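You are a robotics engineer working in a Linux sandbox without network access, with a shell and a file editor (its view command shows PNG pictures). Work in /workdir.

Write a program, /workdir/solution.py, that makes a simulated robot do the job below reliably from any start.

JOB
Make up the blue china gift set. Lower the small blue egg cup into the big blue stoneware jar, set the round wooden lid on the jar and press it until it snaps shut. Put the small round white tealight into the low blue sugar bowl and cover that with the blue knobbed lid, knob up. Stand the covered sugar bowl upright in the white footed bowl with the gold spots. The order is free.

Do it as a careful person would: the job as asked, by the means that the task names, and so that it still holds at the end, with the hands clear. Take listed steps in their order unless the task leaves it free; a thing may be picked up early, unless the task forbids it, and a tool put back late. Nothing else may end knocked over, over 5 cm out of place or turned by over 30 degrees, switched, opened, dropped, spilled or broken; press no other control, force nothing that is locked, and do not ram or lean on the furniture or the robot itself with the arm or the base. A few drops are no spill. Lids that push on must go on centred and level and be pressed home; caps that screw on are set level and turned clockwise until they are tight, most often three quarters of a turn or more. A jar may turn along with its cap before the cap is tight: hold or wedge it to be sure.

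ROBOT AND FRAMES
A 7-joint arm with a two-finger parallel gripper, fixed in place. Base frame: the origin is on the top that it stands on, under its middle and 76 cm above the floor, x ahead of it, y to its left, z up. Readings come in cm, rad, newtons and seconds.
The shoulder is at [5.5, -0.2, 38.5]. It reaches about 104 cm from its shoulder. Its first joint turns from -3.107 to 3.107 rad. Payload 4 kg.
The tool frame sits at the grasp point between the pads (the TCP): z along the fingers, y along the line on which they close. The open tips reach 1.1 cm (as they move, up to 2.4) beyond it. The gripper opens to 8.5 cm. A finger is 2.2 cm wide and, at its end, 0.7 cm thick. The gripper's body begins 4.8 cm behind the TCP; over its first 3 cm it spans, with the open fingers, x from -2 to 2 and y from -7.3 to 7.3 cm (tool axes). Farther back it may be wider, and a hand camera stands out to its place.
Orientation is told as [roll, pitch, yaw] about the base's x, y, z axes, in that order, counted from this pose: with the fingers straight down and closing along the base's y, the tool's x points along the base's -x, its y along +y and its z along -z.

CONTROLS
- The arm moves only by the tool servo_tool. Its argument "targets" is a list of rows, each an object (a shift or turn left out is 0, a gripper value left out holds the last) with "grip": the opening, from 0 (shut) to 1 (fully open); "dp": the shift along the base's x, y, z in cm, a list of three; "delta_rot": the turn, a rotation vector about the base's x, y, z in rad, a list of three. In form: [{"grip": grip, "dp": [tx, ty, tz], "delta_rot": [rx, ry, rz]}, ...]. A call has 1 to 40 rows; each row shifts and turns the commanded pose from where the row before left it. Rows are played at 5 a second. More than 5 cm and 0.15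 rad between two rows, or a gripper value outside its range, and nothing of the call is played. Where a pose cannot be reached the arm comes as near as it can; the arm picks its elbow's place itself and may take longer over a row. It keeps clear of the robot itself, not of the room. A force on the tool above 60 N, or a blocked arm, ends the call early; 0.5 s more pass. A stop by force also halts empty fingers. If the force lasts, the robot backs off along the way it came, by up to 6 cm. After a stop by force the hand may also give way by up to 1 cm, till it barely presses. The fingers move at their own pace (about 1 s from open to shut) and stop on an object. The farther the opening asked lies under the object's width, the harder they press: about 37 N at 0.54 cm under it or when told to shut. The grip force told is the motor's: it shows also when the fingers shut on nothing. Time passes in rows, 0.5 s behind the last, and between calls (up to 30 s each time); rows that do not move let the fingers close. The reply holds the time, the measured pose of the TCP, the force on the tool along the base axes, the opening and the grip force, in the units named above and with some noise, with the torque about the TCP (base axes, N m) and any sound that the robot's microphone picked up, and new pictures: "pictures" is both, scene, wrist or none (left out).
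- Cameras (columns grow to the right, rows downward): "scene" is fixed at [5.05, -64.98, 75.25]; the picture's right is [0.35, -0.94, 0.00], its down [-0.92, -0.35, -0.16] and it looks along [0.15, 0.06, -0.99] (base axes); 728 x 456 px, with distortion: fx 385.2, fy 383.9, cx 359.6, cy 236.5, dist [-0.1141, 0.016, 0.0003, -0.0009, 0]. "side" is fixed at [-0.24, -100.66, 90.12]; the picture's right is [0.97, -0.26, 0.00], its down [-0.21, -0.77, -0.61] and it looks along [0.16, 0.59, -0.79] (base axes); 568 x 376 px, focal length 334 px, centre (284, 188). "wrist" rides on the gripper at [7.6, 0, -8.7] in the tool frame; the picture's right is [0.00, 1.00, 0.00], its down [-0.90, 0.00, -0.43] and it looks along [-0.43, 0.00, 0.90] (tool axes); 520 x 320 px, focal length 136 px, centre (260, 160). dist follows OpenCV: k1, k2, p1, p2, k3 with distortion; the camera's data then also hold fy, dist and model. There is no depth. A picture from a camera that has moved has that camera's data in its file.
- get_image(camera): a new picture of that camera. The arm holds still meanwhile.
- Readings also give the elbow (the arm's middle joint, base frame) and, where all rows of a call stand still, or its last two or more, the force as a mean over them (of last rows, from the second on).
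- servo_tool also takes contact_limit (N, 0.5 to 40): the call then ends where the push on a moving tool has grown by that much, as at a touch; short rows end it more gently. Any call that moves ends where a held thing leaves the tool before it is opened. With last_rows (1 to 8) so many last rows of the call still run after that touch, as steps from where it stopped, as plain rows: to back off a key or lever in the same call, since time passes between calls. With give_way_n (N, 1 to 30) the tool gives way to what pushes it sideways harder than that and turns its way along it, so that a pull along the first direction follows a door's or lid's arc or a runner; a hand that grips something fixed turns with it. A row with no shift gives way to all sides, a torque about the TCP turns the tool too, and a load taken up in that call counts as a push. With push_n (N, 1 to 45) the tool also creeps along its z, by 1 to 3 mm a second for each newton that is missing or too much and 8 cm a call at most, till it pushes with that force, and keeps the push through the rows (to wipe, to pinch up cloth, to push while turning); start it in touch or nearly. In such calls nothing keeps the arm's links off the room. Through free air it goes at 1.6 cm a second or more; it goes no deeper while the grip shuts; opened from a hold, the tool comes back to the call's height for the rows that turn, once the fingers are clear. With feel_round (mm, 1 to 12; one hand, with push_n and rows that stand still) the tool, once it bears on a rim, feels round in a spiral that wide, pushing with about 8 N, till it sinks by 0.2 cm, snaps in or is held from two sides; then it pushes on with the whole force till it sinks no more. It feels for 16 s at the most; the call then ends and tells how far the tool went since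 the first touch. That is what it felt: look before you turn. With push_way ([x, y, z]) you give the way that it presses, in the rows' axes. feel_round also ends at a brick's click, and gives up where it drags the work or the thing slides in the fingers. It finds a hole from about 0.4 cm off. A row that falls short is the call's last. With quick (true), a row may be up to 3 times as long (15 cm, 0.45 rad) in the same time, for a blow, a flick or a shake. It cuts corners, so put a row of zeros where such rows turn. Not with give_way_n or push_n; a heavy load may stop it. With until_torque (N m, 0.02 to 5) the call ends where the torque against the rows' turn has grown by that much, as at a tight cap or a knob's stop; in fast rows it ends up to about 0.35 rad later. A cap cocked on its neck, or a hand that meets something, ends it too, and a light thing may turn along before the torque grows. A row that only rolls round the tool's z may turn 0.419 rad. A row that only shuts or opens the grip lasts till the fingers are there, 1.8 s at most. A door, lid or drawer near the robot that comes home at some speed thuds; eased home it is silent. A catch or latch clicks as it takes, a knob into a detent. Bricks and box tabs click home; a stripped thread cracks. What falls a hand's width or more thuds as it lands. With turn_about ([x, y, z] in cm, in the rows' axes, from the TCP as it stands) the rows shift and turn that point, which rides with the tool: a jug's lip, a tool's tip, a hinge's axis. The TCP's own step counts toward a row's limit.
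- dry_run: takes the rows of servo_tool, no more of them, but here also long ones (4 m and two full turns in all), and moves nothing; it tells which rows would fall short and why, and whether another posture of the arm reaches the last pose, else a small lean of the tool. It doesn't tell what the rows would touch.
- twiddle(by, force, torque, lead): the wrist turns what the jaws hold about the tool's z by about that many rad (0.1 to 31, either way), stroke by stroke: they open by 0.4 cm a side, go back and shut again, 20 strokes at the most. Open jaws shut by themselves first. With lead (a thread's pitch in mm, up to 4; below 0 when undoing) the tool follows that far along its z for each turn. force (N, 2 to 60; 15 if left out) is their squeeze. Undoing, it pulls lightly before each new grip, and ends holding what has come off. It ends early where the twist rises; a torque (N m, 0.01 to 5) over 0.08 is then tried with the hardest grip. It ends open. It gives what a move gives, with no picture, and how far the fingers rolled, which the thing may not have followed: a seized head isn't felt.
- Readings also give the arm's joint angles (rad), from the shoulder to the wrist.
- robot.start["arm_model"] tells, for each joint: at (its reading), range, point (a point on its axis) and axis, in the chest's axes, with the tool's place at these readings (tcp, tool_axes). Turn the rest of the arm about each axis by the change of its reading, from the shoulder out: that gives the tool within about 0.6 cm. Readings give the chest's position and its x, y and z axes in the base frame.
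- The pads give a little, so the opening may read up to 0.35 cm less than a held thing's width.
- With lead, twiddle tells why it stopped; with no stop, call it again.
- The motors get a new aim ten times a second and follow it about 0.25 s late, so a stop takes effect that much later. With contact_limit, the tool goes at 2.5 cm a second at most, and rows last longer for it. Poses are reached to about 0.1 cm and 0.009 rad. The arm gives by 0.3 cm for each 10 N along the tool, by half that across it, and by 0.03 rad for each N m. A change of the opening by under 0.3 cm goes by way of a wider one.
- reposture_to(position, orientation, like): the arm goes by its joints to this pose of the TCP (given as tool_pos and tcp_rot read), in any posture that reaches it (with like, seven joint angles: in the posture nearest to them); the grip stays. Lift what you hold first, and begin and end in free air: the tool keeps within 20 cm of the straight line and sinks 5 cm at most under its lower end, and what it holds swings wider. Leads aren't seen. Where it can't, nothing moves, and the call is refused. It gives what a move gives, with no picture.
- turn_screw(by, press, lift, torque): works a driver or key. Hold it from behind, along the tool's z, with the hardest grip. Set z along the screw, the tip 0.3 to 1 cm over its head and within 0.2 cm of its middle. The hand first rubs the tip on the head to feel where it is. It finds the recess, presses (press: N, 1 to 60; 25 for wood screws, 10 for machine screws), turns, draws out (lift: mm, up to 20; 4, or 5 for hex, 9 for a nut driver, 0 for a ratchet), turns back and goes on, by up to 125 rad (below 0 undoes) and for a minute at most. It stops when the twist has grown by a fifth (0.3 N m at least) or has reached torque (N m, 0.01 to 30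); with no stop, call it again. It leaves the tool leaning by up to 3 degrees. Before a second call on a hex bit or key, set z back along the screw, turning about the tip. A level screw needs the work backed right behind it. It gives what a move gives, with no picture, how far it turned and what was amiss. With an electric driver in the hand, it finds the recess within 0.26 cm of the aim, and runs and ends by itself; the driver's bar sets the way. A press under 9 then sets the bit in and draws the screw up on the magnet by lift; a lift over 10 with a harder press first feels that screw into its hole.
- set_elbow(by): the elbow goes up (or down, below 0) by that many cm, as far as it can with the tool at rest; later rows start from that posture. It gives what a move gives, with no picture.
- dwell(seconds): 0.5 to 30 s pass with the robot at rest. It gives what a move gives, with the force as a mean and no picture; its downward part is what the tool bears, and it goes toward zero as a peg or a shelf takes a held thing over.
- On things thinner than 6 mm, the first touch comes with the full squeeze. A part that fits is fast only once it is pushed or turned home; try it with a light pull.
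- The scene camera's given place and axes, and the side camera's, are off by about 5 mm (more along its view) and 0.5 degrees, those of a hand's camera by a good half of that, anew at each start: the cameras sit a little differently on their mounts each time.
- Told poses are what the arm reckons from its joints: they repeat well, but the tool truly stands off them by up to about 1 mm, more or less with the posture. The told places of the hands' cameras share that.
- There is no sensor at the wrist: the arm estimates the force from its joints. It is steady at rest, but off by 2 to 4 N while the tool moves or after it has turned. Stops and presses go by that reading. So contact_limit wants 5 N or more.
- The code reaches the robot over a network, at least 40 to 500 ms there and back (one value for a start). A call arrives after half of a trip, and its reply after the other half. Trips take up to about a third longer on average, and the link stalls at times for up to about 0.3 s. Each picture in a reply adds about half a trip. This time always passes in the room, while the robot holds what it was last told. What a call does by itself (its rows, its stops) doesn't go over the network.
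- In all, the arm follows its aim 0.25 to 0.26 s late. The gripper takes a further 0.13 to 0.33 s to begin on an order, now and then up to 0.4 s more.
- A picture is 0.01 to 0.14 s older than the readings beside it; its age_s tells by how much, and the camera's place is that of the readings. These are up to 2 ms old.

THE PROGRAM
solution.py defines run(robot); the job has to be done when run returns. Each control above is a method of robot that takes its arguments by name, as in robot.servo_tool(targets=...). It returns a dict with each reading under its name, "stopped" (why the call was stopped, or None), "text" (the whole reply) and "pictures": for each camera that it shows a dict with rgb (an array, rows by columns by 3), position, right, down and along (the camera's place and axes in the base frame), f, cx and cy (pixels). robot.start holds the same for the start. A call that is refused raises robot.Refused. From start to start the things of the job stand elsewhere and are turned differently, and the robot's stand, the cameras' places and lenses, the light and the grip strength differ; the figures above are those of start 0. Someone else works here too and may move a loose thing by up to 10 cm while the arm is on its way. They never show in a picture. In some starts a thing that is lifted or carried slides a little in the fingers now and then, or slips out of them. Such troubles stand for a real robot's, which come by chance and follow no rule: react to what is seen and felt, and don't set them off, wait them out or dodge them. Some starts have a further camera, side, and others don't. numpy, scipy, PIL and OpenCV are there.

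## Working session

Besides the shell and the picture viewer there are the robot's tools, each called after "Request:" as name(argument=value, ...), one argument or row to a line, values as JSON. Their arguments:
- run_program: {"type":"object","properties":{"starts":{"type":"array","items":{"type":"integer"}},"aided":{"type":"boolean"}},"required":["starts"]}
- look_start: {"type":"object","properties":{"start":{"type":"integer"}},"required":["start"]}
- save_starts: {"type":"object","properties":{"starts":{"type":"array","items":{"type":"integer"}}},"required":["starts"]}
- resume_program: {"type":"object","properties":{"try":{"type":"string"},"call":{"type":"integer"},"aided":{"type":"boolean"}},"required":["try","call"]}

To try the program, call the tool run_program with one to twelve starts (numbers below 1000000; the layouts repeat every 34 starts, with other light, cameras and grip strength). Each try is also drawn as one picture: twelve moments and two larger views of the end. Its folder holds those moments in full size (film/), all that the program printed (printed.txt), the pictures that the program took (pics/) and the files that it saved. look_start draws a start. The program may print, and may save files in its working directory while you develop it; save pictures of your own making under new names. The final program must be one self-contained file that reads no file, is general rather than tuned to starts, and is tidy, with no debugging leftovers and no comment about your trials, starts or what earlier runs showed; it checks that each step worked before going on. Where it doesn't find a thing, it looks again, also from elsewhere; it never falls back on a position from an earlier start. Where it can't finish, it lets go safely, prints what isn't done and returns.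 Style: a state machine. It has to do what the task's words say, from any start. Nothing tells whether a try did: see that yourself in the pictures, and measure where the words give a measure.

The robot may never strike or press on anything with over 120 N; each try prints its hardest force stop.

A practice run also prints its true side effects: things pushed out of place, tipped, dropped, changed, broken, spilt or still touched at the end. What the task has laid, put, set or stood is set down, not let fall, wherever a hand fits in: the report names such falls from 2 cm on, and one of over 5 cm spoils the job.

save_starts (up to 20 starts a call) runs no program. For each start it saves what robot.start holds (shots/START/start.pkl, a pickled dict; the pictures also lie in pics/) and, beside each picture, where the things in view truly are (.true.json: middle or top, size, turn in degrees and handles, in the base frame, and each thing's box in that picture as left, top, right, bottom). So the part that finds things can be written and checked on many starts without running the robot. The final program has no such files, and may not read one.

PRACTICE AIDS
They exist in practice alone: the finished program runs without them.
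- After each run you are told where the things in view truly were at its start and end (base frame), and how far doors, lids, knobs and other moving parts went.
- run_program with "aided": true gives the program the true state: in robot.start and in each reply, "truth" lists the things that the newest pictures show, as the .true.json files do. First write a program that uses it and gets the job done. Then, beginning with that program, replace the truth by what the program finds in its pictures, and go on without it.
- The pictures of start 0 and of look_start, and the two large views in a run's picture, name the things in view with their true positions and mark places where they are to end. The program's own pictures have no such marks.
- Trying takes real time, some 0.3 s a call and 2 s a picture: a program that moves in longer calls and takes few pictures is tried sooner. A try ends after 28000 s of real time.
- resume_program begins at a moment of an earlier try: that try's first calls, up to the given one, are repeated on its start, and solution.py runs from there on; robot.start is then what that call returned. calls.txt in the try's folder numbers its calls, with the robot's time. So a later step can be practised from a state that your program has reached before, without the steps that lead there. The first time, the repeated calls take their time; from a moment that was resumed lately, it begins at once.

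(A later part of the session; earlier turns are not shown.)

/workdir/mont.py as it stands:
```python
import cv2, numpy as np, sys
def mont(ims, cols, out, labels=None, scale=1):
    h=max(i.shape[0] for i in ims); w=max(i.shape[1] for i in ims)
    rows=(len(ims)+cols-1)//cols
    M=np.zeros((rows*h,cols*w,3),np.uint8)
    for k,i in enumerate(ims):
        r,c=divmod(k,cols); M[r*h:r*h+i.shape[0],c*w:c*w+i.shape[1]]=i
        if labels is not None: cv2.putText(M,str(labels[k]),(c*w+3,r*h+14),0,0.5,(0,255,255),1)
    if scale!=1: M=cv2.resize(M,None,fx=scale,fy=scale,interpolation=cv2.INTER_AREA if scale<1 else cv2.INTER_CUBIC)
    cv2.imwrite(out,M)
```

View /workdir/v/a.png

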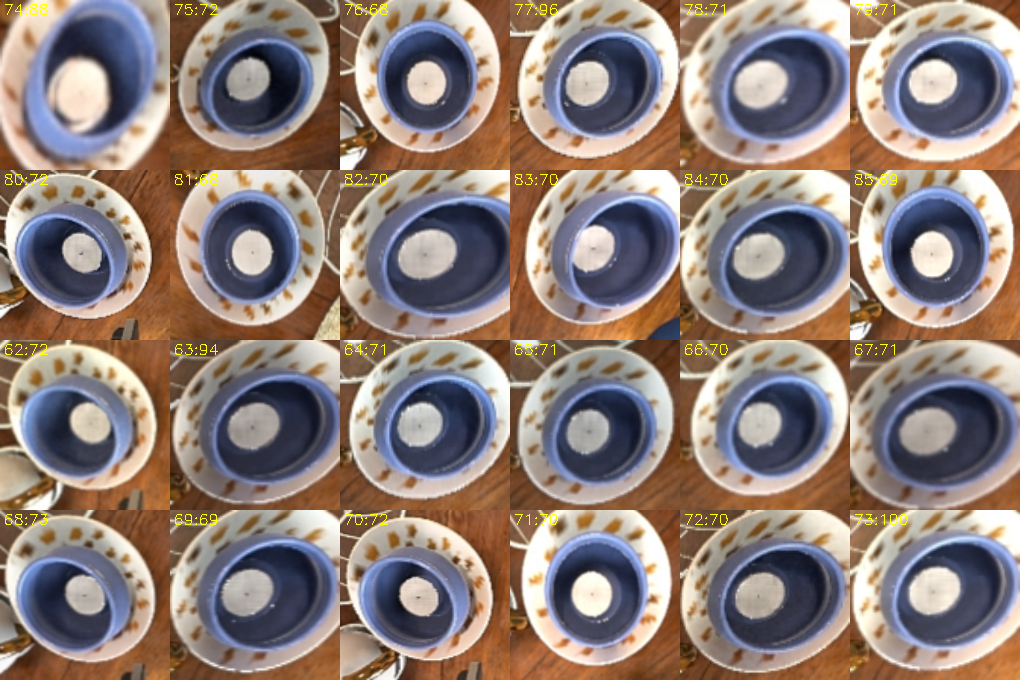

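```bash
cd /workdir && cmp solution.py bak/solution_031.py && echo same && grep -n -i "start [0-9]\|trial\|debug\|TODO\|imwrite\|np.load" solution.py; grep -n "print(" solution.py; python - <<'EOF'
import cv2
from mont import mont
ims=[];labs=[]
for s,ns in ((74,(75,88,95)),(77,(28,40,47)),(82,(97,107,114))):
    for n in ns: ims.append(cv2.imread('runs/031_start%d/pics/%03d_wrist.png'%(s,n))); labs.append('%d:%d'%(s,n))
mont(ims,3,'v/a.png',labs,.7)
EOF
```

```text
same
1063:                print(f"{state.name.lower()}: {trouble}")
1071:        print("Not done: " + "; ".join(undone) + "." if undone else "The gift set is made up.")
```

View /workdir/v/a.png

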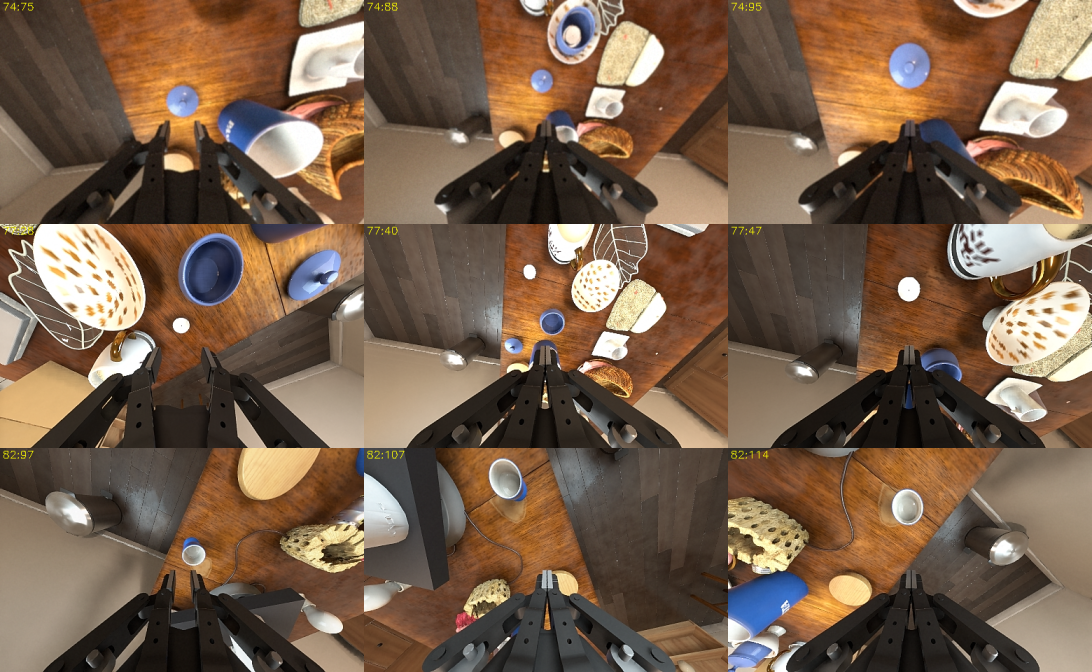

